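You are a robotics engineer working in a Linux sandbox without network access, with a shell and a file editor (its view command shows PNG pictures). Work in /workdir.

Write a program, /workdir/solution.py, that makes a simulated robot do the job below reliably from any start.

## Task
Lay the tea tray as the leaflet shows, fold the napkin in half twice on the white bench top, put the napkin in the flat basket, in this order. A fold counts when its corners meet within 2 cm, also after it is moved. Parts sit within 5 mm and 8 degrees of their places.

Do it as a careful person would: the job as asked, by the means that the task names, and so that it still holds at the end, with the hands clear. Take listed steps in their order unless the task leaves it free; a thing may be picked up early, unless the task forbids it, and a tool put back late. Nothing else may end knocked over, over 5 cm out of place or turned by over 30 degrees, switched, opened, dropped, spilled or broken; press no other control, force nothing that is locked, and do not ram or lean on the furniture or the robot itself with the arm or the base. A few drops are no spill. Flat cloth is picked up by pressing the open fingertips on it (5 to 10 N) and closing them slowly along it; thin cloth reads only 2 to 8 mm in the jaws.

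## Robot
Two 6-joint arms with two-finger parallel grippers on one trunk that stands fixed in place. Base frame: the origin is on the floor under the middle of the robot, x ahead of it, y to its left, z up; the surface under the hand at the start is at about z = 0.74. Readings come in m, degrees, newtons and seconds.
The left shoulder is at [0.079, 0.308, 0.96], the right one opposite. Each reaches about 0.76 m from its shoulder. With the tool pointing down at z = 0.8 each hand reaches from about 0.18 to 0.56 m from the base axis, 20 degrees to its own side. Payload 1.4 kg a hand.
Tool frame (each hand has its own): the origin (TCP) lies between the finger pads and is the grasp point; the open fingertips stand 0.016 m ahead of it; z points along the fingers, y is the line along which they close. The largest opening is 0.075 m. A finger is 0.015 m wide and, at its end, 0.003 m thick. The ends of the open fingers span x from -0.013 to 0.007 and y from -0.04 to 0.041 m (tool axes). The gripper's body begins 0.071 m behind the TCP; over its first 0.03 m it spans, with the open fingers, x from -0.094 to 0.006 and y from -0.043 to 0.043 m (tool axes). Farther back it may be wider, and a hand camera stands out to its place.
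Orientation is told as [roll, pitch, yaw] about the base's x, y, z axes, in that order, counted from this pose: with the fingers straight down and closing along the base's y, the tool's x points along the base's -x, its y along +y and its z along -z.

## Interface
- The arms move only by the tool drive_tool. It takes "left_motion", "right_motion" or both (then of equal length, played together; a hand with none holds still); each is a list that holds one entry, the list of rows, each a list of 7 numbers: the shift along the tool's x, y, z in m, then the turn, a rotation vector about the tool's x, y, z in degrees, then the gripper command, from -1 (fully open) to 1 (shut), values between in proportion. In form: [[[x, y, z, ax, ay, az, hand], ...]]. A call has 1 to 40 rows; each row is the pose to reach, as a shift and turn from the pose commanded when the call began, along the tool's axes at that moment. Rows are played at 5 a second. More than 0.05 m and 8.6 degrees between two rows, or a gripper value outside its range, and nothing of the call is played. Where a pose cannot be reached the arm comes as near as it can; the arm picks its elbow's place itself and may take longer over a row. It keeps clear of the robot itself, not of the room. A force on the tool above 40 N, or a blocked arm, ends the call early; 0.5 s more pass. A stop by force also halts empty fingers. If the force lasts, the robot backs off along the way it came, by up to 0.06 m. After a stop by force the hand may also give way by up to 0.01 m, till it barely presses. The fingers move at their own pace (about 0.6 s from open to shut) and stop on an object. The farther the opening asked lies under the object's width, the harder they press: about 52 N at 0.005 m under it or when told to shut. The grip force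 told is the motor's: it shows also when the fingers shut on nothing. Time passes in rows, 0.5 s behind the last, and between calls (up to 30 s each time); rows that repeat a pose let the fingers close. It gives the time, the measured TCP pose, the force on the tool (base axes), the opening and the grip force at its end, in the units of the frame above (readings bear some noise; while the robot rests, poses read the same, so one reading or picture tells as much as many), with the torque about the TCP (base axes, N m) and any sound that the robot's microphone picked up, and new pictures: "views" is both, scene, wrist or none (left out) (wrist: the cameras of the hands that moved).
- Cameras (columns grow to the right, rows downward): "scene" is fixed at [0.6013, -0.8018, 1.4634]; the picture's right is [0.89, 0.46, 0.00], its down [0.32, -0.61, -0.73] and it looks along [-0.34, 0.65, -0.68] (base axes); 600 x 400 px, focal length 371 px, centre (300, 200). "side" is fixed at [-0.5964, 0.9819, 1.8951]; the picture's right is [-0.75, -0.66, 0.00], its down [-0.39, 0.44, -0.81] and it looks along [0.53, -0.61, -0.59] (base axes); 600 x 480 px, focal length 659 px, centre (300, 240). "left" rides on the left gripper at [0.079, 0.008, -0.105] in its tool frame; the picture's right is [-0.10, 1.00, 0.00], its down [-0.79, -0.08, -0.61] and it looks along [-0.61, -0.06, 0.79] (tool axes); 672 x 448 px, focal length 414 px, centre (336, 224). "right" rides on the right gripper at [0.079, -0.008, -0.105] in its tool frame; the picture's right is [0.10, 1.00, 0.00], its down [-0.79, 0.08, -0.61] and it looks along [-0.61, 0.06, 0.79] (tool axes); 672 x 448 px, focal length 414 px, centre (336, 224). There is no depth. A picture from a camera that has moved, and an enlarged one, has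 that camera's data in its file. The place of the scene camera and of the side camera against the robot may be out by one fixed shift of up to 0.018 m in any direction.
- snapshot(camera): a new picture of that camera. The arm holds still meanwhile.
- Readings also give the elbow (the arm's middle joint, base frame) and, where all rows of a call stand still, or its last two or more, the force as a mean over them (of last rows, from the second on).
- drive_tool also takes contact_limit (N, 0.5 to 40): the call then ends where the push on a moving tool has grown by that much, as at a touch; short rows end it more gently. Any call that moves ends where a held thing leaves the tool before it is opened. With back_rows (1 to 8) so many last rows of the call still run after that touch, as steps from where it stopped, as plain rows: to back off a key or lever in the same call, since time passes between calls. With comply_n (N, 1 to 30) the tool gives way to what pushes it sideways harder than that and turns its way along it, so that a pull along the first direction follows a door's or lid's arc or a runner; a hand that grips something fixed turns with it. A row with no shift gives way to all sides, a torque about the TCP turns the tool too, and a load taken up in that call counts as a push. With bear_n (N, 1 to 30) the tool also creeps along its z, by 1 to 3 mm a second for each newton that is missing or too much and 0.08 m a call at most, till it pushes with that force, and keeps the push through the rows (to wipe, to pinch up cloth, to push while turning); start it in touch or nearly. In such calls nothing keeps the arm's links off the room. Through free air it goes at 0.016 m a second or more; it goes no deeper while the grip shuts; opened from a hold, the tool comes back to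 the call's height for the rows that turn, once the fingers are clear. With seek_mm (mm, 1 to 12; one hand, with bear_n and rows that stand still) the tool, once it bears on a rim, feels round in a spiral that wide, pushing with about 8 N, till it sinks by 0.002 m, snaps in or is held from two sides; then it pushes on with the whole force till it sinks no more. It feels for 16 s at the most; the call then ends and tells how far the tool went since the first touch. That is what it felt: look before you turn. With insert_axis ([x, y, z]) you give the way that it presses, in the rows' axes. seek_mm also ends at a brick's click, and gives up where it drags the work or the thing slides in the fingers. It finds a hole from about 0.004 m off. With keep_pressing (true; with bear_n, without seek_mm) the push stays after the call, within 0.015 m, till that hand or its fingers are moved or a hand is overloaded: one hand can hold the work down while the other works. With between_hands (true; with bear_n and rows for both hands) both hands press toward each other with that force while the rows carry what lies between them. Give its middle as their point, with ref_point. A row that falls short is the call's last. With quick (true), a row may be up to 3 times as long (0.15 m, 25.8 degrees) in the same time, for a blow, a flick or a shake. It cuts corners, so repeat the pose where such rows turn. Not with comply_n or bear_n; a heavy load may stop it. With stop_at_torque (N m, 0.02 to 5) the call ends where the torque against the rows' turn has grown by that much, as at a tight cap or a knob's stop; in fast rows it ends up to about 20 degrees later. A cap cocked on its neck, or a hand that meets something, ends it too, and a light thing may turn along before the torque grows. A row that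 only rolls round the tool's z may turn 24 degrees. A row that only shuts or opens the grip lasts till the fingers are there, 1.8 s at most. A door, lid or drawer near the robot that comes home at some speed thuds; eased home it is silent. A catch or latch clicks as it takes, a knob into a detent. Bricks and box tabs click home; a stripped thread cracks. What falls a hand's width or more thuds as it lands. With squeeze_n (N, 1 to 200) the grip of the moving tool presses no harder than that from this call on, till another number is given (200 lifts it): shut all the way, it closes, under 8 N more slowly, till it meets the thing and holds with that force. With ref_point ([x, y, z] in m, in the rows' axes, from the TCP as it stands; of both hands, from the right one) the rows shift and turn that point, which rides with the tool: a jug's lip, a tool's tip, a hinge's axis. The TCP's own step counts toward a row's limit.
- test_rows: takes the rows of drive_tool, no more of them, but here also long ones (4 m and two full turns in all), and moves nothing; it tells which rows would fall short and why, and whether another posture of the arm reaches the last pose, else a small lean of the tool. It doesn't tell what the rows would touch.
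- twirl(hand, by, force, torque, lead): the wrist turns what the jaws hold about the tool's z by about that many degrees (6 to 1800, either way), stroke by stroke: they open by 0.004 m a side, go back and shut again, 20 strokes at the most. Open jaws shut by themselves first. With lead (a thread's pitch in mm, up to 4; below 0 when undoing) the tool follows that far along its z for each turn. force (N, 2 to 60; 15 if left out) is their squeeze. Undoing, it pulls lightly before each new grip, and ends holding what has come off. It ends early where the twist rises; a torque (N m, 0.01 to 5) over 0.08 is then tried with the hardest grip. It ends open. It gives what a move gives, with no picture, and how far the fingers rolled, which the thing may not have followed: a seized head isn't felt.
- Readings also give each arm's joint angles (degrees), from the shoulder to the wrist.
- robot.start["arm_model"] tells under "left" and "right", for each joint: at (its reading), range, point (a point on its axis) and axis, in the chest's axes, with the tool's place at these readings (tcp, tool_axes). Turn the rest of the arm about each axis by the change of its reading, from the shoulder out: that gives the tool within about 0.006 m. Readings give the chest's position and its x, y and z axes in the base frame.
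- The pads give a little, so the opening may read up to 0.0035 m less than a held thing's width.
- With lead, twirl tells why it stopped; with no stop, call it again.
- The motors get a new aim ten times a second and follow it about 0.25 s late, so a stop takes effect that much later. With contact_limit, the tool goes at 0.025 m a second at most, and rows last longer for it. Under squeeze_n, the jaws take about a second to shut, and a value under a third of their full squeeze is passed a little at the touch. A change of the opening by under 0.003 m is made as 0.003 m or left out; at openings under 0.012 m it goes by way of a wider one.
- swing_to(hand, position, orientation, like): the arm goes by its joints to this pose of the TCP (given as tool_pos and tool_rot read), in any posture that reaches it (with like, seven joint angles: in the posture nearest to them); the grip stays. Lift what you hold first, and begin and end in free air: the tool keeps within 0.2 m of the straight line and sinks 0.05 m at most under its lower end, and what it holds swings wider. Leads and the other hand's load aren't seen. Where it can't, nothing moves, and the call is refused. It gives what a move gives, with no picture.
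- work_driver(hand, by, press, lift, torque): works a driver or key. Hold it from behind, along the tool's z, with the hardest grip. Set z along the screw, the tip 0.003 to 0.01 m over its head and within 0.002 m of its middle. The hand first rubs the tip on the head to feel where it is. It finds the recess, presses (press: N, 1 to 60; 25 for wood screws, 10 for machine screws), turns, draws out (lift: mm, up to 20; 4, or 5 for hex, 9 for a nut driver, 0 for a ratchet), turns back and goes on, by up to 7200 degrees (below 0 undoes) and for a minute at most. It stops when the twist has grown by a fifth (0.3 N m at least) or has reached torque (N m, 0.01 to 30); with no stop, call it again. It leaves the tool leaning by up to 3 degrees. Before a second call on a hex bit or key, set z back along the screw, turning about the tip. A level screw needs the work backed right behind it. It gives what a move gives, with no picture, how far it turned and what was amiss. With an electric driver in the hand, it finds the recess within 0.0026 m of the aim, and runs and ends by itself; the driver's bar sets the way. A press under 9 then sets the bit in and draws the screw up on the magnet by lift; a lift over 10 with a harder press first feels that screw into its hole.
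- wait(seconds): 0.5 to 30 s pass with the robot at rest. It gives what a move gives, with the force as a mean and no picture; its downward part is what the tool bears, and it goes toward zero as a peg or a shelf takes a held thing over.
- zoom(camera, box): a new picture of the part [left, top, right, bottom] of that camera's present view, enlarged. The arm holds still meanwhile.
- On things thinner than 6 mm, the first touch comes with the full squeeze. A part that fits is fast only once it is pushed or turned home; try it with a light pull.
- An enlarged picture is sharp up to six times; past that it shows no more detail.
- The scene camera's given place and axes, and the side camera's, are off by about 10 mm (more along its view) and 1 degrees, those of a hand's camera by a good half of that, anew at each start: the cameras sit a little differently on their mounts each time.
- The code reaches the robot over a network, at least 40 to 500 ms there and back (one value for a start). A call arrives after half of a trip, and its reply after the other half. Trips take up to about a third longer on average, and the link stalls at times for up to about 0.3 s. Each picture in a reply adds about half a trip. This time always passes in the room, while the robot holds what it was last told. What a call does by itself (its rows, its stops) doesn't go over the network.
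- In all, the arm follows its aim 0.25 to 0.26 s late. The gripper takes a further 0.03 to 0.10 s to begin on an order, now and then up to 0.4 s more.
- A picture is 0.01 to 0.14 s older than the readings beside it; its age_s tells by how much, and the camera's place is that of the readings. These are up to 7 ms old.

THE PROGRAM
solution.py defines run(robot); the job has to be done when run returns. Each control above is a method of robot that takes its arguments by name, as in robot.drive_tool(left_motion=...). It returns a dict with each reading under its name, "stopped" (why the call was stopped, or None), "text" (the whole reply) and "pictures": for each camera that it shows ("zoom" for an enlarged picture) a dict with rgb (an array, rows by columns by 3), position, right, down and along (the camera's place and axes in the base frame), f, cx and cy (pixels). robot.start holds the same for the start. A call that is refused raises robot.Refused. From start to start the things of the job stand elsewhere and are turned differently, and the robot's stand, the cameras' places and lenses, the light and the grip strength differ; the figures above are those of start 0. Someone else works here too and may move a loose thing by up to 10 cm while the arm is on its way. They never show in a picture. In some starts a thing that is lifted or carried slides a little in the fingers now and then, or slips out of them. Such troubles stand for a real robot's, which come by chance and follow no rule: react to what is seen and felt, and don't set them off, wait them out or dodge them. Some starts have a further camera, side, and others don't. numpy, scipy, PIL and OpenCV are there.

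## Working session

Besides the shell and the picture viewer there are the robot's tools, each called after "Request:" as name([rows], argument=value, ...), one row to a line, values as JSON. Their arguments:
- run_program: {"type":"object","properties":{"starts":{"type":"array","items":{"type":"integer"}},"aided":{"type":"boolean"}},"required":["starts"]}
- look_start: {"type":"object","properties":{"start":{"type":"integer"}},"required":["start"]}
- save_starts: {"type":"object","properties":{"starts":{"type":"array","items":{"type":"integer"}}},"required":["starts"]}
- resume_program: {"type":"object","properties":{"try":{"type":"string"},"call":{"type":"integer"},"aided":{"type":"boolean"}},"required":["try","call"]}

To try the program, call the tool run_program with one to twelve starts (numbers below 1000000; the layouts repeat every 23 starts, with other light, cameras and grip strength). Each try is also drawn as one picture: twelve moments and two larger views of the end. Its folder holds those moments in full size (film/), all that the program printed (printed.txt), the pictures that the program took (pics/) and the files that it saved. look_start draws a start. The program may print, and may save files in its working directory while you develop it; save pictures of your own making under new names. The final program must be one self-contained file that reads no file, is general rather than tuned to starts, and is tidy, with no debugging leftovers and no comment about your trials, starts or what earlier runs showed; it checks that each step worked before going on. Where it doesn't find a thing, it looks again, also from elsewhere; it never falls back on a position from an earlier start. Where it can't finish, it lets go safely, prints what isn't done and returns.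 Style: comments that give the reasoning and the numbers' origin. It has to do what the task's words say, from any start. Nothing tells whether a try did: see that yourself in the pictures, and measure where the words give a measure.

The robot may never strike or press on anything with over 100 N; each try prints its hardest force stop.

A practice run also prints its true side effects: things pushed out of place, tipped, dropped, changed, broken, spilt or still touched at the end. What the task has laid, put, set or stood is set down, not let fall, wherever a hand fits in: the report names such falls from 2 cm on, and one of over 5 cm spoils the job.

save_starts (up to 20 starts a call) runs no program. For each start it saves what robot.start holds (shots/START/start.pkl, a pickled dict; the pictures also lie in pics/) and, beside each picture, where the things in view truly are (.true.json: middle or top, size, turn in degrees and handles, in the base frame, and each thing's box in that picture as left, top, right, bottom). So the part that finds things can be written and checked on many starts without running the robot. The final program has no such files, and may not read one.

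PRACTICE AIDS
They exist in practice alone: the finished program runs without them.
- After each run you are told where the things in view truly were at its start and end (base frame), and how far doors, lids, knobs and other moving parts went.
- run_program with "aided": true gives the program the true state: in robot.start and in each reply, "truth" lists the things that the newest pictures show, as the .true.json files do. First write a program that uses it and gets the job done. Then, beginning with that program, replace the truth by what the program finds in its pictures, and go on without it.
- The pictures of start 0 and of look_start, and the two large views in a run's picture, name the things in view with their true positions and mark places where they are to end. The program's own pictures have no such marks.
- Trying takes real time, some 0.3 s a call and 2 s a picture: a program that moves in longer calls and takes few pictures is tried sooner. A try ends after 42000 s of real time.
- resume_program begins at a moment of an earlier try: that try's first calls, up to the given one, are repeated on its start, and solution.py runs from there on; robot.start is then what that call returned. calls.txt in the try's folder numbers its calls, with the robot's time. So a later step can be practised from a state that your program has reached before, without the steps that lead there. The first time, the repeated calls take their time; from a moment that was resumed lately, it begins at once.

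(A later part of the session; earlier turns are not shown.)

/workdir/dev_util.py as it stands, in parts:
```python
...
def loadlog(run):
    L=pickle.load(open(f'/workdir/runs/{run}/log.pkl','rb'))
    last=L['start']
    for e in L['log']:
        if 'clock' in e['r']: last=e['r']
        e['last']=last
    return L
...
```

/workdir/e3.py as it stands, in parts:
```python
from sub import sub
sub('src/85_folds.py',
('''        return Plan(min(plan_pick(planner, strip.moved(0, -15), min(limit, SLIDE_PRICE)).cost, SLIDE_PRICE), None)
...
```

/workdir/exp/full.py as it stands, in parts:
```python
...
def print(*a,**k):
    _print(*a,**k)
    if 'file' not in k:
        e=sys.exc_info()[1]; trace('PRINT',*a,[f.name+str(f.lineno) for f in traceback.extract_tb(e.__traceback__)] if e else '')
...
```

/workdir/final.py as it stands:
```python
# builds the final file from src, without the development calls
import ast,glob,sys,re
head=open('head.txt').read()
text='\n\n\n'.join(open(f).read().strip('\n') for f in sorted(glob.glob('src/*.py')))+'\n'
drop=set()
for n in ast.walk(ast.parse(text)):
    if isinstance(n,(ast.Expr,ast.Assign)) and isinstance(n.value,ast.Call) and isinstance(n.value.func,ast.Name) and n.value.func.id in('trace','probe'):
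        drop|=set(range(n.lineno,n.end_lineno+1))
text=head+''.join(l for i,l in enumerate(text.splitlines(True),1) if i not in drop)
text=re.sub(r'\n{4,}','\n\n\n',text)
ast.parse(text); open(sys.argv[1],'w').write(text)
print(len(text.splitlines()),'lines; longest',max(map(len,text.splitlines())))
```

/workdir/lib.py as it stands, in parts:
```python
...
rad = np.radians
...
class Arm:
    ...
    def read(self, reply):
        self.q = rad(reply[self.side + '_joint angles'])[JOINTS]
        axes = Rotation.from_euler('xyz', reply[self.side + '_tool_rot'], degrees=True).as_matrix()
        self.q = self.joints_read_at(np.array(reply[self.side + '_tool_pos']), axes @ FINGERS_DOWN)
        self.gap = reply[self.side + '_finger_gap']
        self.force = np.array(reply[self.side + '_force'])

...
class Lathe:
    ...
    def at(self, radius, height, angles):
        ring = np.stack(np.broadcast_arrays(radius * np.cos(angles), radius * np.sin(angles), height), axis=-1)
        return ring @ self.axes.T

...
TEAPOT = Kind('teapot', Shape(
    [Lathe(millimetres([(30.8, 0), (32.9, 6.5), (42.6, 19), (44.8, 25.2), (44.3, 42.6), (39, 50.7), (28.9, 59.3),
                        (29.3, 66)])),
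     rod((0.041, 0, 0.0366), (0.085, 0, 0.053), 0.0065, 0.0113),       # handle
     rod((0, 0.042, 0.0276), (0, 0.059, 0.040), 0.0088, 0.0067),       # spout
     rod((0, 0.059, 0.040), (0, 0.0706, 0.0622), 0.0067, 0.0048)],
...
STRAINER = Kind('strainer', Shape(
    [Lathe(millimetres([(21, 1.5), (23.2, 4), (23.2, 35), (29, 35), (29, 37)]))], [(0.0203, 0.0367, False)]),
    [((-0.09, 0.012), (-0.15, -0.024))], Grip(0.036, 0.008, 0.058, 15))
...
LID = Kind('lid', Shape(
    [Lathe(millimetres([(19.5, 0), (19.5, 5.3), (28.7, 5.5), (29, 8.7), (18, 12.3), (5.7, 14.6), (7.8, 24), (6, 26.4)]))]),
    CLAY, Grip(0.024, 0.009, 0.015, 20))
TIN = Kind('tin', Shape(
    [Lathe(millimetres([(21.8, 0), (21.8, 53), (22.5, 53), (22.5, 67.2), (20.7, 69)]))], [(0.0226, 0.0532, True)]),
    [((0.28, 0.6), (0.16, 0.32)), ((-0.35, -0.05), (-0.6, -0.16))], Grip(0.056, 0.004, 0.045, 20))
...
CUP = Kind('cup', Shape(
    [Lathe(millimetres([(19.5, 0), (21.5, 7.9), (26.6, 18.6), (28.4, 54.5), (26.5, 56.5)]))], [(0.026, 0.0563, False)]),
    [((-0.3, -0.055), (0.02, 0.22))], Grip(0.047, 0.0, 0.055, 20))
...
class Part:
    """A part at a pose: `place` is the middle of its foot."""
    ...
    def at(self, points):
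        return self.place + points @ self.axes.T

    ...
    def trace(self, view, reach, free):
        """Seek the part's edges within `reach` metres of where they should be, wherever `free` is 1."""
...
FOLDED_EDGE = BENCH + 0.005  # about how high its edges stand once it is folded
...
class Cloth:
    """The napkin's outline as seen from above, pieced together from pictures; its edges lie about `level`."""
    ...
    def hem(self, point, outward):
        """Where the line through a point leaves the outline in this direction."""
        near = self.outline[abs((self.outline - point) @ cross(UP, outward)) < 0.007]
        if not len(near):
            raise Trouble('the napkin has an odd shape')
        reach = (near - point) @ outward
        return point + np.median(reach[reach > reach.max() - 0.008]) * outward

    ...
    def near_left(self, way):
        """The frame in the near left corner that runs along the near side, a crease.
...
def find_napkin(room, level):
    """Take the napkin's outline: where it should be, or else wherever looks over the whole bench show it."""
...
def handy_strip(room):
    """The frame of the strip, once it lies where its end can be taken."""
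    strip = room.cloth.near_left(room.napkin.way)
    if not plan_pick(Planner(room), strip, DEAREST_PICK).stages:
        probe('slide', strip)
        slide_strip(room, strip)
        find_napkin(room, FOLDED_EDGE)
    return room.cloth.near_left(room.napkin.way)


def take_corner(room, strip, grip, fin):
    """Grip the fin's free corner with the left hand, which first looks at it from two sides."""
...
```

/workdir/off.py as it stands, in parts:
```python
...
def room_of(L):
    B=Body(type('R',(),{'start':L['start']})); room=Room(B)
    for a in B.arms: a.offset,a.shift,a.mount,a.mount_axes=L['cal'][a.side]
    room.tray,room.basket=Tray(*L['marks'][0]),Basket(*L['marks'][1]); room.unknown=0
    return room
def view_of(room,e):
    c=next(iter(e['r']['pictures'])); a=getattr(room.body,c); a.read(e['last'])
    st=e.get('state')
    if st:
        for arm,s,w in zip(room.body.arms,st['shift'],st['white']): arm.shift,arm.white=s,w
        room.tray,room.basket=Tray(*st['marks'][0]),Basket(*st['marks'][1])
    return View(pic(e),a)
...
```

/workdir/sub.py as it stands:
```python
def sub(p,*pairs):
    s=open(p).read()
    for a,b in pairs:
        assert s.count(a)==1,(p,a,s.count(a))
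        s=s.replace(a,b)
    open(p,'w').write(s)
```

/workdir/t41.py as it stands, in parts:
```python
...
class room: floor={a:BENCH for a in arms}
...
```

Request:
resume_program(try="053_start324", call=527, aided=true)

```text
start 324: the program ran to its end; ended at 1047 s after 64 calls; force stops 0; side effects: none; picture: runs/054_start324/film.png
truly, at the start (base frame, m): tea tray middle [0.367, 0.387, 0.748], turned -87.0 degrees; clay teapot middle [0.578, 0.322, 0.773], turned 0.0 degrees; tea tin middle [0.76, 0.353, 0.774], turned -31.0 degrees; small cup middle [0.649, 0.528, 0.768], turned -75.0 degrees; small cup middle [0.676, -0.341, 0.768], turned -127.0 degrees; small cup middle [0.637, -0.237, 0.768], turned 156.0 degrees; tea strainer middle [0.546, -0.172, 0.758], turned -99.0 degrees; teapot lid middle [0.554, -0.351, 0.753], turned -85.0 degrees; napkin middle [0.452, 0.05, 0.74], its own corners [[0.287, 0.199, 0.742], [0.303, -0.103, 0.741], [0.607, -0.093, 0.741], [0.591, 0.209, 0.741]], 100% lying open; white bench top top [0.578, 0.05, 0.74], turned -90.0 degrees; napkin basket top [0.354, -0.275, 0.744], turned -99.0 degrees; flat basket middle [0.354, -0.275, 0.754], turned -99.0 degrees
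truly, at the end (base frame, m): tea tray middle [0.367, 0.387, 0.748], turned -87.0 degrees; clay teapot middle [0.416, 0.413, 0.781], turned -86.0 degrees; tea tin middle [0.42, 0.317, 0.782], turned -88.0 degrees; small cup middle [0.306, 0.459, 0.776], turned -103.0 degrees; small cup middle [0.312, 0.31, 0.776], turned -62.0 degrees; small cup middle [0.307, 0.385, 0.776], turned 171.0 degrees; tea strainer middle [0.399, 0.433, 0.798], turned -91.0 degrees; teapot lid middle [0.4, 0.434, 0.823], turned -85.0 degrees; napkin middle [0.413, 0.018, 0.745], its own corners [[0.44, 0.116, 0.742], [0.448, 0.109, 0.742], [0.45, 0.103, 0.741], [0.443, 0.103, 0.743]], 27% lying open; white bench top top [0.578, 0.05, 0.74], turned -90.0 degrees; napkin basket top [0.354, -0.275, 0.744], turned -99.0 degrees; flat basket middle [0.354, -0.275, 0.754], turned -99.0 degrees; leaflet middle [0.773, 0.032, 0.873], turned -89.0 degrees
0 0.0028
2.5 0.0028
```

```bash
cd /workdir; cut -c1-200 runs/054_start324/trace.txt
```

```text
5 CLOTH [0.163,0.152] [0.415,0.025,0.74] 28 1.0
5 packet [6,1,-1] [1,2,0] [-8,0,0] [1,-3,1] at [14,150,2] MAX 14 75.0 75.0 150
17 under tips [390.013,-27.203,23.318] gap 75.0 F [0.9,0.3,-2.4]
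22 12 tips [401.591,-37.818,10.355] gap 11.4 F [-3.2,-0.5,0.3]
24 slow 3.2
25 shut tips [398.052,-35.536,16.634] gap 2.8 F [-2.1,0.8,4.4]
27 gripped [6,2,-1] [0,3,0] [-9,0,0] [3,-4,1] at [17,151,2] MAX 15 70.0 2.8 
33 done [6,2,-1] [0,3,0] [-9,0,0] [3,-4,1] at [17,151,2] MAX 15 75.0 75.0 
33 RESULT 0 0.0028 279
37 CLOTH [0.159,0.153] [0.419,0.019,0.74] 27 0.98
37 packet [6,2,-1] [1,3,0] [-9,0,0] [3,-4,1] at [16,149,2] MAX 15 75.0 75.0 142
49 under tips [390.425,-21.193,26.308] gap 75.0 F [-2.2,0.4,0.9]
53 12 tips [401.5,-35.17,3.742] gap 12.0 F [-5.5,-0.5,2.6]
55 slow 3.4
56 shut tips [400.477,-31.46,12.488] gap 2.8 F [-2.7,1.,4.9]
58 gripped [6,2,-1] [0,3,0] [-9,-1,0] [3,-4,1] at [17,148,2] MAX 15 70.0 2.8 
64 done [6,2,-1] [0,3,0] [-10,-1,0] [3,-4,1] at [16,148,2] MAX 16 75.0 74.6 
64 RESULT 2.5 0.0028 644
```

```bash
cd /workdir && python3 - <<'EOF'
from sub import sub
sub('src/85_folds.py',
("""            find_napkin(room, FOLDED_EDGE)
    return not waiting and""","""            find_napkin(room, FOLDED_EDGE)
    # A tuck can drag the whole napkin along, by about as much as a grip at its crease is deep.
    if any(tucks.values()):
        find_napkin(room, FOLDED_EDGE)
    return not waiting and"""))
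EOF
python3 final.py solution.py; python3 chk.py solution.py | tail -3; wc -l solution.py; grep -n "trace(\|probe(\|open(\|pickle" solution.py; grep -n "score < 0.76" -B2 -A4 solution.py; cat src/*.py > lib.py
timeout 100 python3 - <<'EOF'
from off import *
K={k.name:k for k in(TEAPOT,TIN,CUP,LID,STRAINER)}
for s in (322,323,324,325,326,327,328,329,330,331,332,333):
    run=f'053_start{s}'; L=loadlog(run); room=room_of(L); tr=open(f'runs/{run}/trace.txt').read().split('\n')
    n=[int(l.split()[0]) for l in tr if ' packet ' in l][0]; c=[l for l in tr if 'CLOTH' in l and int(l.split()[0])<n][-1]; k=int(c.split()[0])
    e0=L['log'][k-1]; e=[e for e in L['log'] if e['n']>n and e['r'].get('pictures')][0]
    room.parts=[Part(K[a],p,x) for a,p,x in e['state']['parts']]
    a=Cloth(room,[view_of(room,e0)],FOLDED_EDGE); b=Cloth(room,[view_of(room,e)],FOLDED_EDGE)
    P=a.near_left(rad(float(c.split()[4]))); pt=P.at(100,40)
    print(s,'crease moved %.0f mm'%((b.hem(pt,P.u)-a.hem(pt,P.u))@P.u*1e3),'tucks',sum(' tuck ' in l and k<int(l.split()[0])<n for l in tr),[l.split()[-1] for l in tr if ' slow ' in l and int(l.split()[0])>n],flush=True)
EOF
```

```text
2983 lines; longest 143
undefined []
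unused ['run']
unused methods []
2983 solution.py
922:    def trace(self, view, reach, free):
961:            points, found, normals, seen, sharp, scale = part.trace(view, share * reach, free)
1834-    off, lean = apart(seen.place, goal), scale * np.degrees(np.arccos(min(1.0, leaning.axes[2, 2])))
1835-    # The tin leans by about 7 degrees where its edge has come down on the ring; an upright tin then fits the picture badly.
1836:    lean = 7 if part.kind is TIN and seen.score < 0.76 else lean
1837-    askew = abs(np.degrees(wrapped(part.yaw - room.tray.yaw))) * seat.turned
1838-    # The task allows 5 mm and 8 degrees. The teapot's neck centres what lies level in it.
1839-    return max(off / 0.005, lean / 8, askew / 8) < (0.9 if seat.host else share)
1840-
322 crease moved -11 mm tucks 1 ['2.9']
323 crease moved -17 mm tucks 2 ['2.4']
324 crease moved -11 mm tucks 1 ['12.2', '12.2', '12.2', '12.2', '2.0', '2.0']
325 crease moved -7 mm tucks 1 ['2.6']
326 crease moved -11 mm tucks 1 ['2.5', '2.5']
327 crease moved -13 mm tucks 2 ['11.8', '11.8', '11.8', '11.8']
328 crease moved -5 mm tucks 1 ['1.7', '0.0', '0.0', '2.2', '2.5']
329 crease moved -4 mm tucks 0 ['2.7', '3.2']
330 crease moved -8 mm tucks 1 ['3.2']
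331 crease moved -23 mm tucks 4 ['1.8', '1.6', '1.6']
332 crease moved -4 mm tucks 1 ['2.1', '1.6', '1.6']
333 crease moved -12 mm tucks 1 ['2.2', '2.2', '2.6']
```

```bash
cd /workdir; cp solution.py old/solution_final_a.py; rm -rf old/src_055; cp -r src old/src_055; python3 -c "import solution; print('imports')"; head -20 solution.py
```

```text
imports
"""Lay the tea tray as its leaflet shows, fold the napkin in half twice, and put it in the flat basket.

The arms are soft and their readings are off by centimetres, so each is first calibrated with its own camera,
on the tray or the basket. After that everything is found in the hand cameras' pictures and in the jaws' opening.
Each step is checked by a fresh look and is tried again if it did not work.

Lengths are in metres and angles in radians, unless a table says otherwise.
"""
import re
from collections import namedtuple
from contextlib import suppress
from copy import copy
from functools import cache, cached_property, lru_cache, partial
from itertools import accumulate, chain, islice, product

import cv2
import numpy as np
from scipy.ndimage import maximum_filter1d
from scipy.optimize import least_squares
from scipy.spatial import cKDTree
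```

Request:
run_program(starts=[334,335,336,337,338,339,340,341,342,343], aided=false)

```text
start 334: the program ran to its end; ended at 1004 s after 569 calls; force stops 0; side effects: none; picture: runs/055_start334/film.png
truly, at the start (base frame, m): tea tray middle [0.365, 0.238, 0.748], turned -81.0 degrees; clay teapot middle [0.57, 0.172, 0.773], turned 180.0 degrees; tea tin middle [0.597, 0.432, 0.774], turned -125.0 degrees; small cup middle [0.55, 0.331, 0.768], turned -114.0 degrees; small cup middle [0.576, -0.349, 0.768], turned -113.0 degrees; small cup middle [0.656, -0.444, 0.768], turned 93.0 degrees; tea strainer middle [0.517, -0.475, 0.758], turned -150.0 degrees; teapot lid middle [0.565, -0.259, 0.753], turned 2.0 degrees; napkin middle [0.369, -0.112, 0.74], its own corners [[0.206, 0.038, 0.742], [0.219, -0.264, 0.741], [0.523, -0.256, 0.741], [0.509, 0.046, 0.741]], 100% lying open; white bench top top [0.528, -0.1, 0.74], turned -90.0 degrees; napkin basket top [0.294, -0.393, 0.744], turned -85.0 degrees; flat basket middle [0.294, -0.393, 0.754], turned -85.0 degrees
truly, at the end (base frame, m): tea tray middle [0.365, 0.238, 0.748], turned -81.0 degrees; clay teapot middle [0.41, 0.268, 0.781], turned -82.0 degrees; tea tin middle [0.424, 0.17, 0.782], turned -83.0 degrees; small cup middle [0.295, 0.303, 0.776], turned -114.0 degrees; small cup middle [0.309, 0.229, 0.776], turned -144.0 degrees; small cup middle [0.318, 0.153, 0.776], turned 153.0 degrees; tea strainer middle [0.391, 0.287, 0.798], turned -116.0 degrees; teapot lid middle [0.389, 0.287, 0.823], turned 32.0 degrees; napkin middle [0.283, -0.39, 0.748], its own corners [[0.346, -0.314, 0.747], [0.343, -0.321, 0.746], [0.345, -0.318, 0.745], [0.342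, -0.324, 0.748]], 26% lying open; white bench top top [0.528, -0.1, 0.74], turned -90.0 degrees; napkin basket top [0.294, -0.393, 0.744], turned -85.0 degrees; flat basket middle [0.294, -0.393, 0.754], turned -85.0 degrees
All done.

start 335: the program ran to its end; ended at 951 s after 547 calls; force stops 0; side effects: none; picture: runs/055_start335/film.png
truly, at the start (base frame, m): tea tray middle [0.285, 0.334, 0.748], turned -90.0 degrees; clay teapot middle [0.498, 0.224, 0.773], turned 4.0 degrees; tea tin middle [0.527, 0.441, 0.774], turned -97.0 degrees; small cup middle [0.546, 0.371, 0.768], turned -89.0 degrees; small cup middle [0.686, -0.429, 0.768], turned 159.0 degrees; small cup middle [0.523, -0.35, 0.768], turned 60.0 degrees; tea strainer middle [0.575, -0.151, 0.758], turned 57.0 degrees; teapot lid middle [0.462, -0.488, 0.753], turned -173.0 degrees; napkin middle [0.371, -0.015, 0.74], its own corners [[0.213, 0.141, 0.742], [0.216, -0.162, 0.741], [0.52, -0.165, 0.741], [0.517, 0.138, 0.741]], 100% lying open; white bench top top [0.528, 0.0, 0.74], turned -90.0 degrees; napkin basket top [0.294, -0.296, 0.744], turned -89.0 degrees; flat basket middle [0.294, -0.296, 0.754], turned -89.0 degrees
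truly, at the end (base frame, m): tea tray middle [0.285, 0.334, 0.748], turned -90.0 degrees; clay teapot middle [0.337, 0.357, 0.781], turned -90.0 degrees; tea tin middle [0.336, 0.26, 0.782], turned -92.0 degrees; small cup middle [0.228, 0.41, 0.776], turned -89.0 degrees; small cup middle [0.228, 0.258, 0.776], turned -109.0 degrees; small cup middle [0.226, 0.334, 0.776], turned 121.0 degrees; tea strainer middle [0.325, 0.379, 0.798], turned 99.0 degrees; teapot lid middle [0.325, 0.379, 0.823], turned -114.0 degrees; napkin middle [0.283, -0.303, 0.748], its own corners [[0.352, -0.226, 0.746], [0.353, -0.23, 0.746], [0.355, -0.229, 0.745], [0.348, -0.236, 0.747]], 26% lying open; white bench top top [0.528, 0.0, 0.74], turned -90.0 degrees; napkin basket top [0.294, -0.296, 0.744], turned -89.0 degrees; flat basket middle [0.294, -0.296, 0.754], turned -89.0 degrees
All done.

start 336: the program ran to its end; ended at 1070 s after 593 calls; force stops 0; side effects: none; picture: runs/055_start336/film.png
truly, at the start (base frame, m): tea tray middle [0.327, 0.254, 0.748], turned -98.0 degrees; clay teapot middle [0.534, 0.193, 0.773], turned -96.0 degrees; tea tin middle [0.606, 0.333, 0.774], turned -168.0 degrees; small cup middle [0.394, 0.486, 0.768], turned 21.0 degrees; small cup middle [0.506, -0.361, 0.768], turned -55.0 degrees; small cup middle [0.464, -0.528, 0.768], turned -45.0 degrees; tea strainer middle [0.67, -0.364, 0.758], turned -23.0 degrees; teapot lid middle [0.582, -0.125, 0.753], turned 14.0 degrees; napkin middle [0.363, -0.049, 0.74], its own corners [[0.215, 0.117, 0.742], [0.198, -0.185, 0.741], [0.501, -0.208, 0.741], [0.518, 0.094, 0.741]], 100% lying open; white bench top top [0.528, -0.05, 0.74], turned -90.0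 degrees; napkin basket top [0.325, -0.329, 0.744], turned -83.0 degrees; flat basket middle [0.325, -0.329, 0.754], turned -83.0 degrees
truly, at the end (base frame, m): tea tray middle [0.326, 0.254, 0.748], turned -98.0 degrees; clay teapot middle [0.381, 0.271, 0.781], turned -98.0 degrees; tea tin middle [0.368, 0.174, 0.782], turned -97.0 degrees; small cup middle [0.28, 0.336, 0.776], turned 21.0 degrees; small cup middle [0.27, 0.262, 0.776], turned -9.0 degrees; small cup middle [0.259, 0.189, 0.776], turned 31.0 degrees; tea strainer middle [0.367, 0.295, 0.798], turned 63.0 degrees; teapot lid middle [0.369, 0.295, 0.823], turned 72.0 degrees; napkin middle [0.323, -0.311, 0.747], its own corners [[0.387, -0.242, 0.747], [0.391, -0.233, 0.745], [0.392, -0.236, 0.745], [0.385, -0.245, 0.748]], 27% lying open; white bench top top [0.528, -0.05, 0.74], turned -90.0 degrees; napkin basket top [0.324, -0.329, 0.744], turned -83.0 degrees; flat basket middle [0.324, -0.329, 0.754], turned -83.0 degrees
Trying again: the strainer is not where it was.
Trying again: the right arm does not reach that far.
All done.

start 337: the program ran to its end; ended at 856 s after 419 calls; force stops 0; side effects: tt strainer is still touched; picture: runs/055_start337/film.png
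truly, at the start (base frame, m): tea tray middle [0.349, 0.373, 0.748], turned -93.0 degrees; clay teapot middle [0.548, 0.276, 0.773], turned -7.0 degrees; tea tin middle [0.653, 0.472, 0.774], turned 126.0 degrees; small cup middle [0.346, 0.564, 0.768], turned 90.0 degrees; small cup middle [0.549, -0.23, 0.768], turned -78.0 degrees; small cup middle [0.615, -0.383, 0.768], turned 76.0 degrees; tea strainer middle [0.5, -0.408, 0.758], turned 124.0 degrees; teapot lid middle [0.671, -0.177, 0.753], turned -76.0 degrees; napkin middle [0.48, 0.044, 0.74], its own corners [[0.323, 0.2, 0.742], [0.324, -0.102, 0.741], [0.628, -0.106, 0.741], [0.627, 0.195, 0.741]], 100% lying open; white bench top top [0.578, 0.05, 0.74], turned -90.0 degrees; napkin basket top [0.351, -0.223, 0.744], turned -84.0 degrees; flat basket middle [0.351, -0.223, 0.754], turned -84.0 degrees
truly, at the end (base frame, m): tea tray middle [0.349, 0.373, 0.748], turned -93.0 degrees; clay teapot middle [0.4, 0.395, 0.781], turned -93.0 degrees; tea tin middle [0.653, 0.472, 0.774], turned 126.0 degrees; small cup middle [0.346, 0.564, 0.768], turned 90.0 degrees; small cup middle [0.549, -0.23, 0.768], turned -78.0 degrees; small cup middle [0.615, -0.383, 0.768], turned 76.0 degrees; tea strainer middle [0.219, 0.553, 0.991], turned -76.0 degrees; teapot lid middle [0.671, -0.177, 0.753], turned -76.0 degrees; napkin middle [0.48, 0.044, 0.74], its own corners [[0.323, 0.2, 0.742], [0.324, -0.102, 0.741], [0.628, -0.106, 0.741], [0.627, 0.195, 0.741]], 100% lying open; white bench top top [0.578, 0.05, 0.74], turned -90.0 degrees; napkin basket top [0.351, -0.223, 0.744], turned -84.0 degrees
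Trying again: the strainer is not in the fingers.
Trying again: the strainer is not to be seen.
Trying again: the strainer is not to be seen.
Trying again: the strainer is not to be seen.
Trying again: the strainer is not to be seen.
Trying again: the strainer is not to be seen.
Giving up: the strainer could not be put in its place.
Not done: laying the tea tray, folding the napkin twice, putting the napkin in the basket, evening the corners of the napkin.

start 338: the program ran to its end; ended at 987 s after 555 calls; force stops 0; side effects: none; picture: runs/055_start338/film.png
truly, at the start (base frame, m): tea tray middle [0.301, 0.243, 0.748], turned -93.0 degrees; clay teapot middle [0.504, 0.232, 0.773], turned -14.0 degrees; tea tin middle [0.486, 0.484, 0.774], turned 78.0 degrees; small cup middle [0.471, 0.403, 0.768], turned 0.0 degrees; small cup middle [0.513, -0.262, 0.768], turned -95.0 degrees; small cup middle [0.579, -0.177, 0.768], turned 157.0 degrees; tea strainer middle [0.474, -0.385, 0.758], turned -111.0 degrees; teapot lid middle [0.582, -0.354, 0.753], turned 156.0 degrees; napkin middle [0.384, -0.051, 0.74], its own corners [[0.229, 0.108, 0.742], [0.226, -0.195, 0.741], [0.53, -0.203, 0.741], [0.532, 0.099, 0.741]], 100% lying open; white bench top top [0.528, -0.05, 0.74], turned -90.0 degrees; napkin basket top [0.287, -0.361, 0.744], turned -91.0 degrees; flat basket middle [0.287, -0.361, 0.754], turned -91.0 degrees
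truly, at the end (base frame, m): tea tray middle [0.301, 0.243, 0.748], turned -93.0 degrees; clay teapot middle [0.352, 0.264, 0.781], turned -93.0 degrees; tea tin middle [0.348, 0.165, 0.782], turned -93.0 degrees; small cup middle [0.249, 0.321, 0.776], turned 0.0 degrees; small cup middle [0.238, 0.173, 0.776], turned -126.0 degrees; small cup middle [0.245, 0.246, 0.776], turned -174.0 degrees; tea strainer middle [0.342, 0.287, 0.798], turned -22.0 degrees; teapot lid middle [0.343, 0.288, 0.823], turned 142.0 degrees; napkin middle [0.278, -0.356, 0.748], its own corners [[0.347, -0.293, 0.746], [0.345, -0.294, 0.745], [0.344, -0.291, 0.745], [0.349, -0.298, 0.747]], 27% lying open; white bench top top [0.528, -0.05, 0.74], turned -90.0 degrees; napkin basket top [0.287, -0.361, 0.744], turned -91.0 degrees; flat basket middle [0.287, -0.361, 0.754], turned -91.0 degrees
All done.

start 339: the program ran to its end; ended at 1115 s after 640 calls; force stops 0; side effects: none; picture: runs/055_start339/film.png
truly, at the start (base frame, m): tea tray middle [0.338, 0.159, 0.748], turned -89.0 degrees; clay teapot middle [0.54, 0.09, 0.773], turned -6.0 degrees; tea tin middle [0.569, 0.233, 0.774], turned 167.0 degrees; small cup middle [0.62, 0.362, 0.768], turned -169.0 degrees; small cup middle [0.561, -0.378, 0.768], turned 162.0 degrees; small cup middle [0.576, -0.536, 0.768], turned -111.0 degrees; tea strainer middle [0.627, -0.142, 0.758], turned 85.0 degrees; teapot lid middle [0.714, -0.371, 0.753], turned 5.0 degrees; napkin middle [0.385, -0.148, 0.74], its own corners [[0.231, 0.011, 0.742], [0.226, -0.291, 0.741], [0.53, -0.301, 0.741], [0.534, 0.001, 0.741]], 100% lying open; white bench top top [0.578, -0.15, 0.74], turned -90.0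 degrees; napkin basket top [0.359, -0.46, 0.744], turned -91.0 degrees; flat basket middle [0.359, -0.46, 0.754], turned -91.0 degrees
truly, at the end (base frame, m): tea tray middle [0.337, 0.159, 0.748], turned -89.0 degrees; clay teapot middle [0.386, 0.183, 0.781], turned -89.0 degrees; tea tin middle [0.388, 0.084, 0.782], turned -88.0 degrees; small cup middle [0.277, 0.234, 0.776], turned 146.0 degrees; small cup middle [0.279, 0.161, 0.776], turned -138.0 degrees; small cup middle [0.279, 0.084, 0.776], turned -20.0 degrees; tea strainer middle [0.374, 0.205, 0.798], turned 130.0 degrees; teapot lid middle [0.376, 0.206, 0.823], turned 140.0 degrees; napkin middle [0.353, -0.457, 0.749], its own corners [[0.411, -0.382, 0.745], [0.448, -0.406, 0.745], [0.429, -0.389, 0.745], [0.395, -0.395, 0.748]], 28% lying open; white bench top top [0.578, -0.15, 0.74], turned -90.0 degrees; napkin basket top [0.359, -0.46, 0.744], turned -91.0 degrees; flat basket middle [0.359, -0.46, 0.754], turned -91.0 degrees
Trying again: the napkin has been moved.
Trying again: the corners of the napkin are not to be seen.
Trying again: the corners of the napkin are not to be seen.
Trying again: the corners of the napkin are not to be seen.
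Giving up: the corners of the napkin are not seen to meet.
Not done: evening the corners of the napkin.

start 340: the program ran to its end; ended at 1145 s after 655 calls; force stops 0; side effects: none; picture: runs/055_start340/film.png
truly, at the start (base frame, m): tea tray middle [0.351, 0.151, 0.748], turned -85.0 degrees; clay teapot middle [0.588, 0.19, 0.773], turned -22.0 degrees; tea tin middle [0.364, 0.338, 0.774], turned 1.0 degrees; small cup middle [0.659, 0.342, 0.768], turned -49.0 degrees; small cup middle [0.577, -0.377, 0.768], turned -33.0 degrees; small cup middle [0.677, -0.415, 0.768], turned 177.0 degrees; tea strainer middle [0.572, -0.48, 0.758], turned 71.0 degrees; teapot lid middle [0.723, -0.571, 0.753], turned -3.0 degrees; napkin middle [0.416, -0.159, 0.74], its own corners [[0.255, -0.007, 0.742], [0.264, -0.309, 0.741], [0.568, -0.305, 0.741], [0.558, -0.003, 0.741]], 100% lying open; white bench top top [0.578, -0.15, 0.74], turned -90.0 degrees; napkin basket top [0.38, -0.426, 0.744], turned -98.0 degrees; flat basket middle [0.38, -0.426, 0.754], turned -98.0 degrees
truly, at the end (base frame, m): tea tray middle [0.351, 0.151, 0.748], turned -85.0 degrees; clay teapot middle [0.398, 0.178, 0.781], turned -85.0 degrees; tea tin middle [0.409, 0.082, 0.782], turned -86.0 degrees; small cup middle [0.287, 0.221, 0.776], turned -79.0 degrees; small cup middle [0.292, 0.147, 0.776], turned 28.0 degrees; small cup middle [0.298, 0.072, 0.776], turned -109.0 degrees; tea strainer middle [0.382, 0.201, 0.798], turned 176.0 degrees; teapot lid middle [0.381, 0.202, 0.823], turned 133.0 degrees; napkin middle [0.361, -0.408, 0.749], its own corners [[0.446, -0.343, 0.745], [0.426, -0.34, 0.746], [0.445, -0.342, 0.745], [0.431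, -0.342, 0.747]], 27% lying open; white bench top top [0.578, -0.15, 0.74], turned -90.0 degrees; napkin basket top [0.38, -0.426, 0.744], turned -98.0 degrees; flat basket middle [0.38, -0.426, 0.754], turned -98.0 degrees
All done.

start 341: the program ran to its end; ended at 499 s after 233 calls; force stops 0; side effects: none; picture: runs/055_start341/film.png
truly, at the start (base frame, m): tea tray middle [0.363, 0.283, 0.748], turned -90.0 degrees; clay teapot middle [0.565, 0.188, 0.773], turned 3.0 degrees; tea tin middle [0.764, 0.268, 0.774], turned -118.0 degrees; small cup middle [0.487, 0.484, 0.768], turned 100.0 degrees; small cup middle [0.535, -0.304, 0.768], turned -117.0 degrees; small cup middle [0.53, -0.396, 0.768], turned -152.0 degrees; tea strainer middle [0.714, -0.318, 0.758], turned -98.0 degrees; teapot lid middle [0.741, -0.41, 0.753], turned -84.0 degrees; napkin middle [0.45, -0.064, 0.74], its own corners [[0.304, 0.103, 0.742], [0.284, -0.198, 0.741], [0.587, -0.225, 0.741], [0.607, 0.077, 0.741]], 100% lying open; white bench top top [0.578, -0.05, 0.74], turned -90.0 degrees; napkin basket top [0.342, -0.336, 0.744], turned -84.0 degrees; flat basket middle [0.342, -0.336, 0.754], turned -84.0 degrees
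truly, at the end (base frame, m): tea tray middle [0.363, 0.283, 0.748], turned -90.0 degrees; clay teapot middle [0.411, 0.308, 0.781], turned -90.0 degrees; tea tin middle [0.764, 0.268, 0.774], turned -118.0 degrees; small cup middle [0.487, 0.484, 0.768], turned 100.0 degrees; small cup middle [0.535, -0.304, 0.768], turned -117.0 degrees; small cup middle [0.53, -0.396, 0.768], turned -152.0 degrees; tea strainer middle [0.773, -0.323, 0.759], turned -105.0 degrees; teapot lid middle [0.741, -0.41, 0.753], turned -84.0 degrees; napkin middle [0.45, -0.064, 0.74], its own corners [[0.304, 0.103, 0.742], [0.284, -0.198, 0.741], [0.587, -0.225, 0.741], [0.607, 0.077, 0.741]], 100% lying open; white bench top top [0.578, -0.05, 0.74], turned -90.0 degrees; napkin basket top [0.342, -0.336, 0.744], turned -84.0 degrees; flat basket middle [0.342, -0.336, 0.754], turned -84.0 degrees
Trying again: the strainer is not in the fingers.
Trying again: the right arm does not reach that far.
Trying again: the strainer is not where it was.
Trying again: the right arm does not reach that far.
Trying again: the strainer is not where it was.
Trying again: the strainer is not where it was.
Giving up: the strainer could not be put in its place.
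Not done: laying the tea tray, folding the napkin twice, putting the napkin in the basket, evening the corners of the napkin.

start 342: the program ran to its end; ended at 589 s after 306 calls; force stops 0; side effects: none; picture: runs/055_start342/film.png
truly, at the start (base frame, m): tea tray middle [0.319, 0.146, 0.748], turned -95.0 degrees; clay teapot middle [0.534, 0.163, 0.773], turned 176.0 degrees; tea tin middle [0.436, 0.324, 0.774], turned -13.0 degrees; small cup middle [0.615, 0.332, 0.768], turned -129.0 degrees; small cup middle [0.578, -0.316, 0.768], turned 22.0 degrees; small cup middle [0.478, -0.533, 0.768], turned 161.0 degrees; tea strainer middle [0.479, -0.415, 0.758], turned -75.0 degrees; teapot lid middle [0.579, -0.586, 0.753], turned -72.0 degrees; napkin middle [0.457, -0.143, 0.74], its own corners [[0.295, 0.008, 0.742], [0.306, -0.293, 0.741], [0.608, -0.289, 0.741], [0.599, 0.012, 0.741]], 100% lying open; white bench top top [0.528, -0.15, 0.74], turned -90.0 degrees; napkin basket top [0.32, -0.442, 0.744], turned -91.0 degrees; flat basket middle [0.32, -0.442, 0.754], turned -91.0 degrees
truly, at the end (base frame, m): tea tray middle [0.319, 0.146, 0.748], turned -95.0 degrees; clay teapot middle [0.37, 0.164, 0.781], turned -95.0 degrees; tea tin middle [0.436, 0.324, 0.774], turned -13.0 degrees; small cup middle [0.615, 0.332, 0.768], turned -129.0 degrees; small cup middle [0.578, -0.316, 0.768], turned 22.0 degrees; small cup middle [0.478, -0.533, 0.768], turned 161.0 degrees; tea strainer middle [0.481, -0.413, 0.759], turned -75.0 degrees; teapot lid middle [0.579, -0.586, 0.753], turned -72.0 degrees; napkin middle [0.457, -0.143, 0.74], its own corners [[0.295, 0.008, 0.742], [0.306, -0.293, 0.741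], [0.608, -0.289, 0.741], [0.599, 0.012, 0.741]], 100% lying open; white bench top top [0.528, -0.15, 0.74], turned -90.0 degrees; napkin basket top [0.32, -0.442, 0.744], turned -91.0 degrees; flat basket middle [0.32, -0.442, 0.754], turned -91.0 degrees
Trying again: no clear way for the strainer.
Trying again: no clear way for the strainer.
Trying again: no clear way for the strainer.
Trying again: no clear way for the strainer.
Trying again: no clear way for the strainer.
Trying again: no clear way for the strainer.
Giving up: the strainer could not be put in its place.
Not done: laying the tea tray, folding the napkin twice, putting the napkin in the basket, evening the corners of the napkin.

start 343: the program ran to its end; ended at 1140 s after 572 calls; force stops 0; side effects: none; picture: runs/055_start343/film.png
truly, at the start (base frame, m): tea tray middle [0.368, 0.238, 0.748], turned -90.0 degrees; clay teapot middle [0.573, 0.18, 0.773], turned 1.0 degrees; tea tin middle [0.377, 0.45, 0.774], turned -75.0 degrees; small cup middle [0.547, 0.374, 0.768], turned 33.0 degrees; small cup middle [0.628, -0.204, 0.768], turned -59.0 degrees; small cup middle [0.593, -0.466, 0.768], turned -101.0 degrees; tea strainer middle [0.585, -0.317, 0.758], turned -25.0 degrees; teapot lid middle [0.368, -0.515, 0.753], turned -49.0 degrees; napkin middle [0.415, -0.046, 0.74], its own corners [[0.26, 0.112, 0.742], [0.257, -0.19, 0.741], [0.561, -0.198, 0.741], [0.563, 0.104, 0.741]], 100% lying open; white bench top top [0.578, -0.05, 0.74], turned -90.0 degrees; napkin basket top [0.366, -0.32, 0.744], turned -92.0 degrees; flat basket middle [0.366, -0.32, 0.754], turned -92.0 degrees
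truly, at the end (base frame, m): tea tray middle [0.368, 0.238, 0.748], turned -90.0 degrees; clay teapot middle [0.418, 0.262, 0.781], turned -86.0 degrees; tea tin middle [0.416, 0.162, 0.782], turned -91.0 degrees; small cup middle [0.309, 0.312, 0.776], turned 28.0 degrees; small cup middle [0.311, 0.237, 0.776], turned -29.0 degrees; small cup middle [0.308, 0.161, 0.776], turned -23.0 degrees; tea strainer middle [0.401, 0.282, 0.798], turned 67.0 degrees; teapot lid middle [0.399, 0.282, 0.823], turned 55.0 degrees; napkin middle [0.357, -0.334, 0.75], its own corners [[0.439, -0.28, 0.746], [0.432, -0.283, 0.746], [0.433, -0.28, 0.745], [0.435, -0.291, 0.748]], 25% lying open; white bench top top [0.578, -0.05, 0.74], turned -90.0 degrees; napkin basket top [0.366, -0.32, 0.744], turned -92.0 degrees; flat basket middle [0.366, -0.32, 0.754], turned -92.0 degrees
Trying again: the cup is not where it was.
All done.
```

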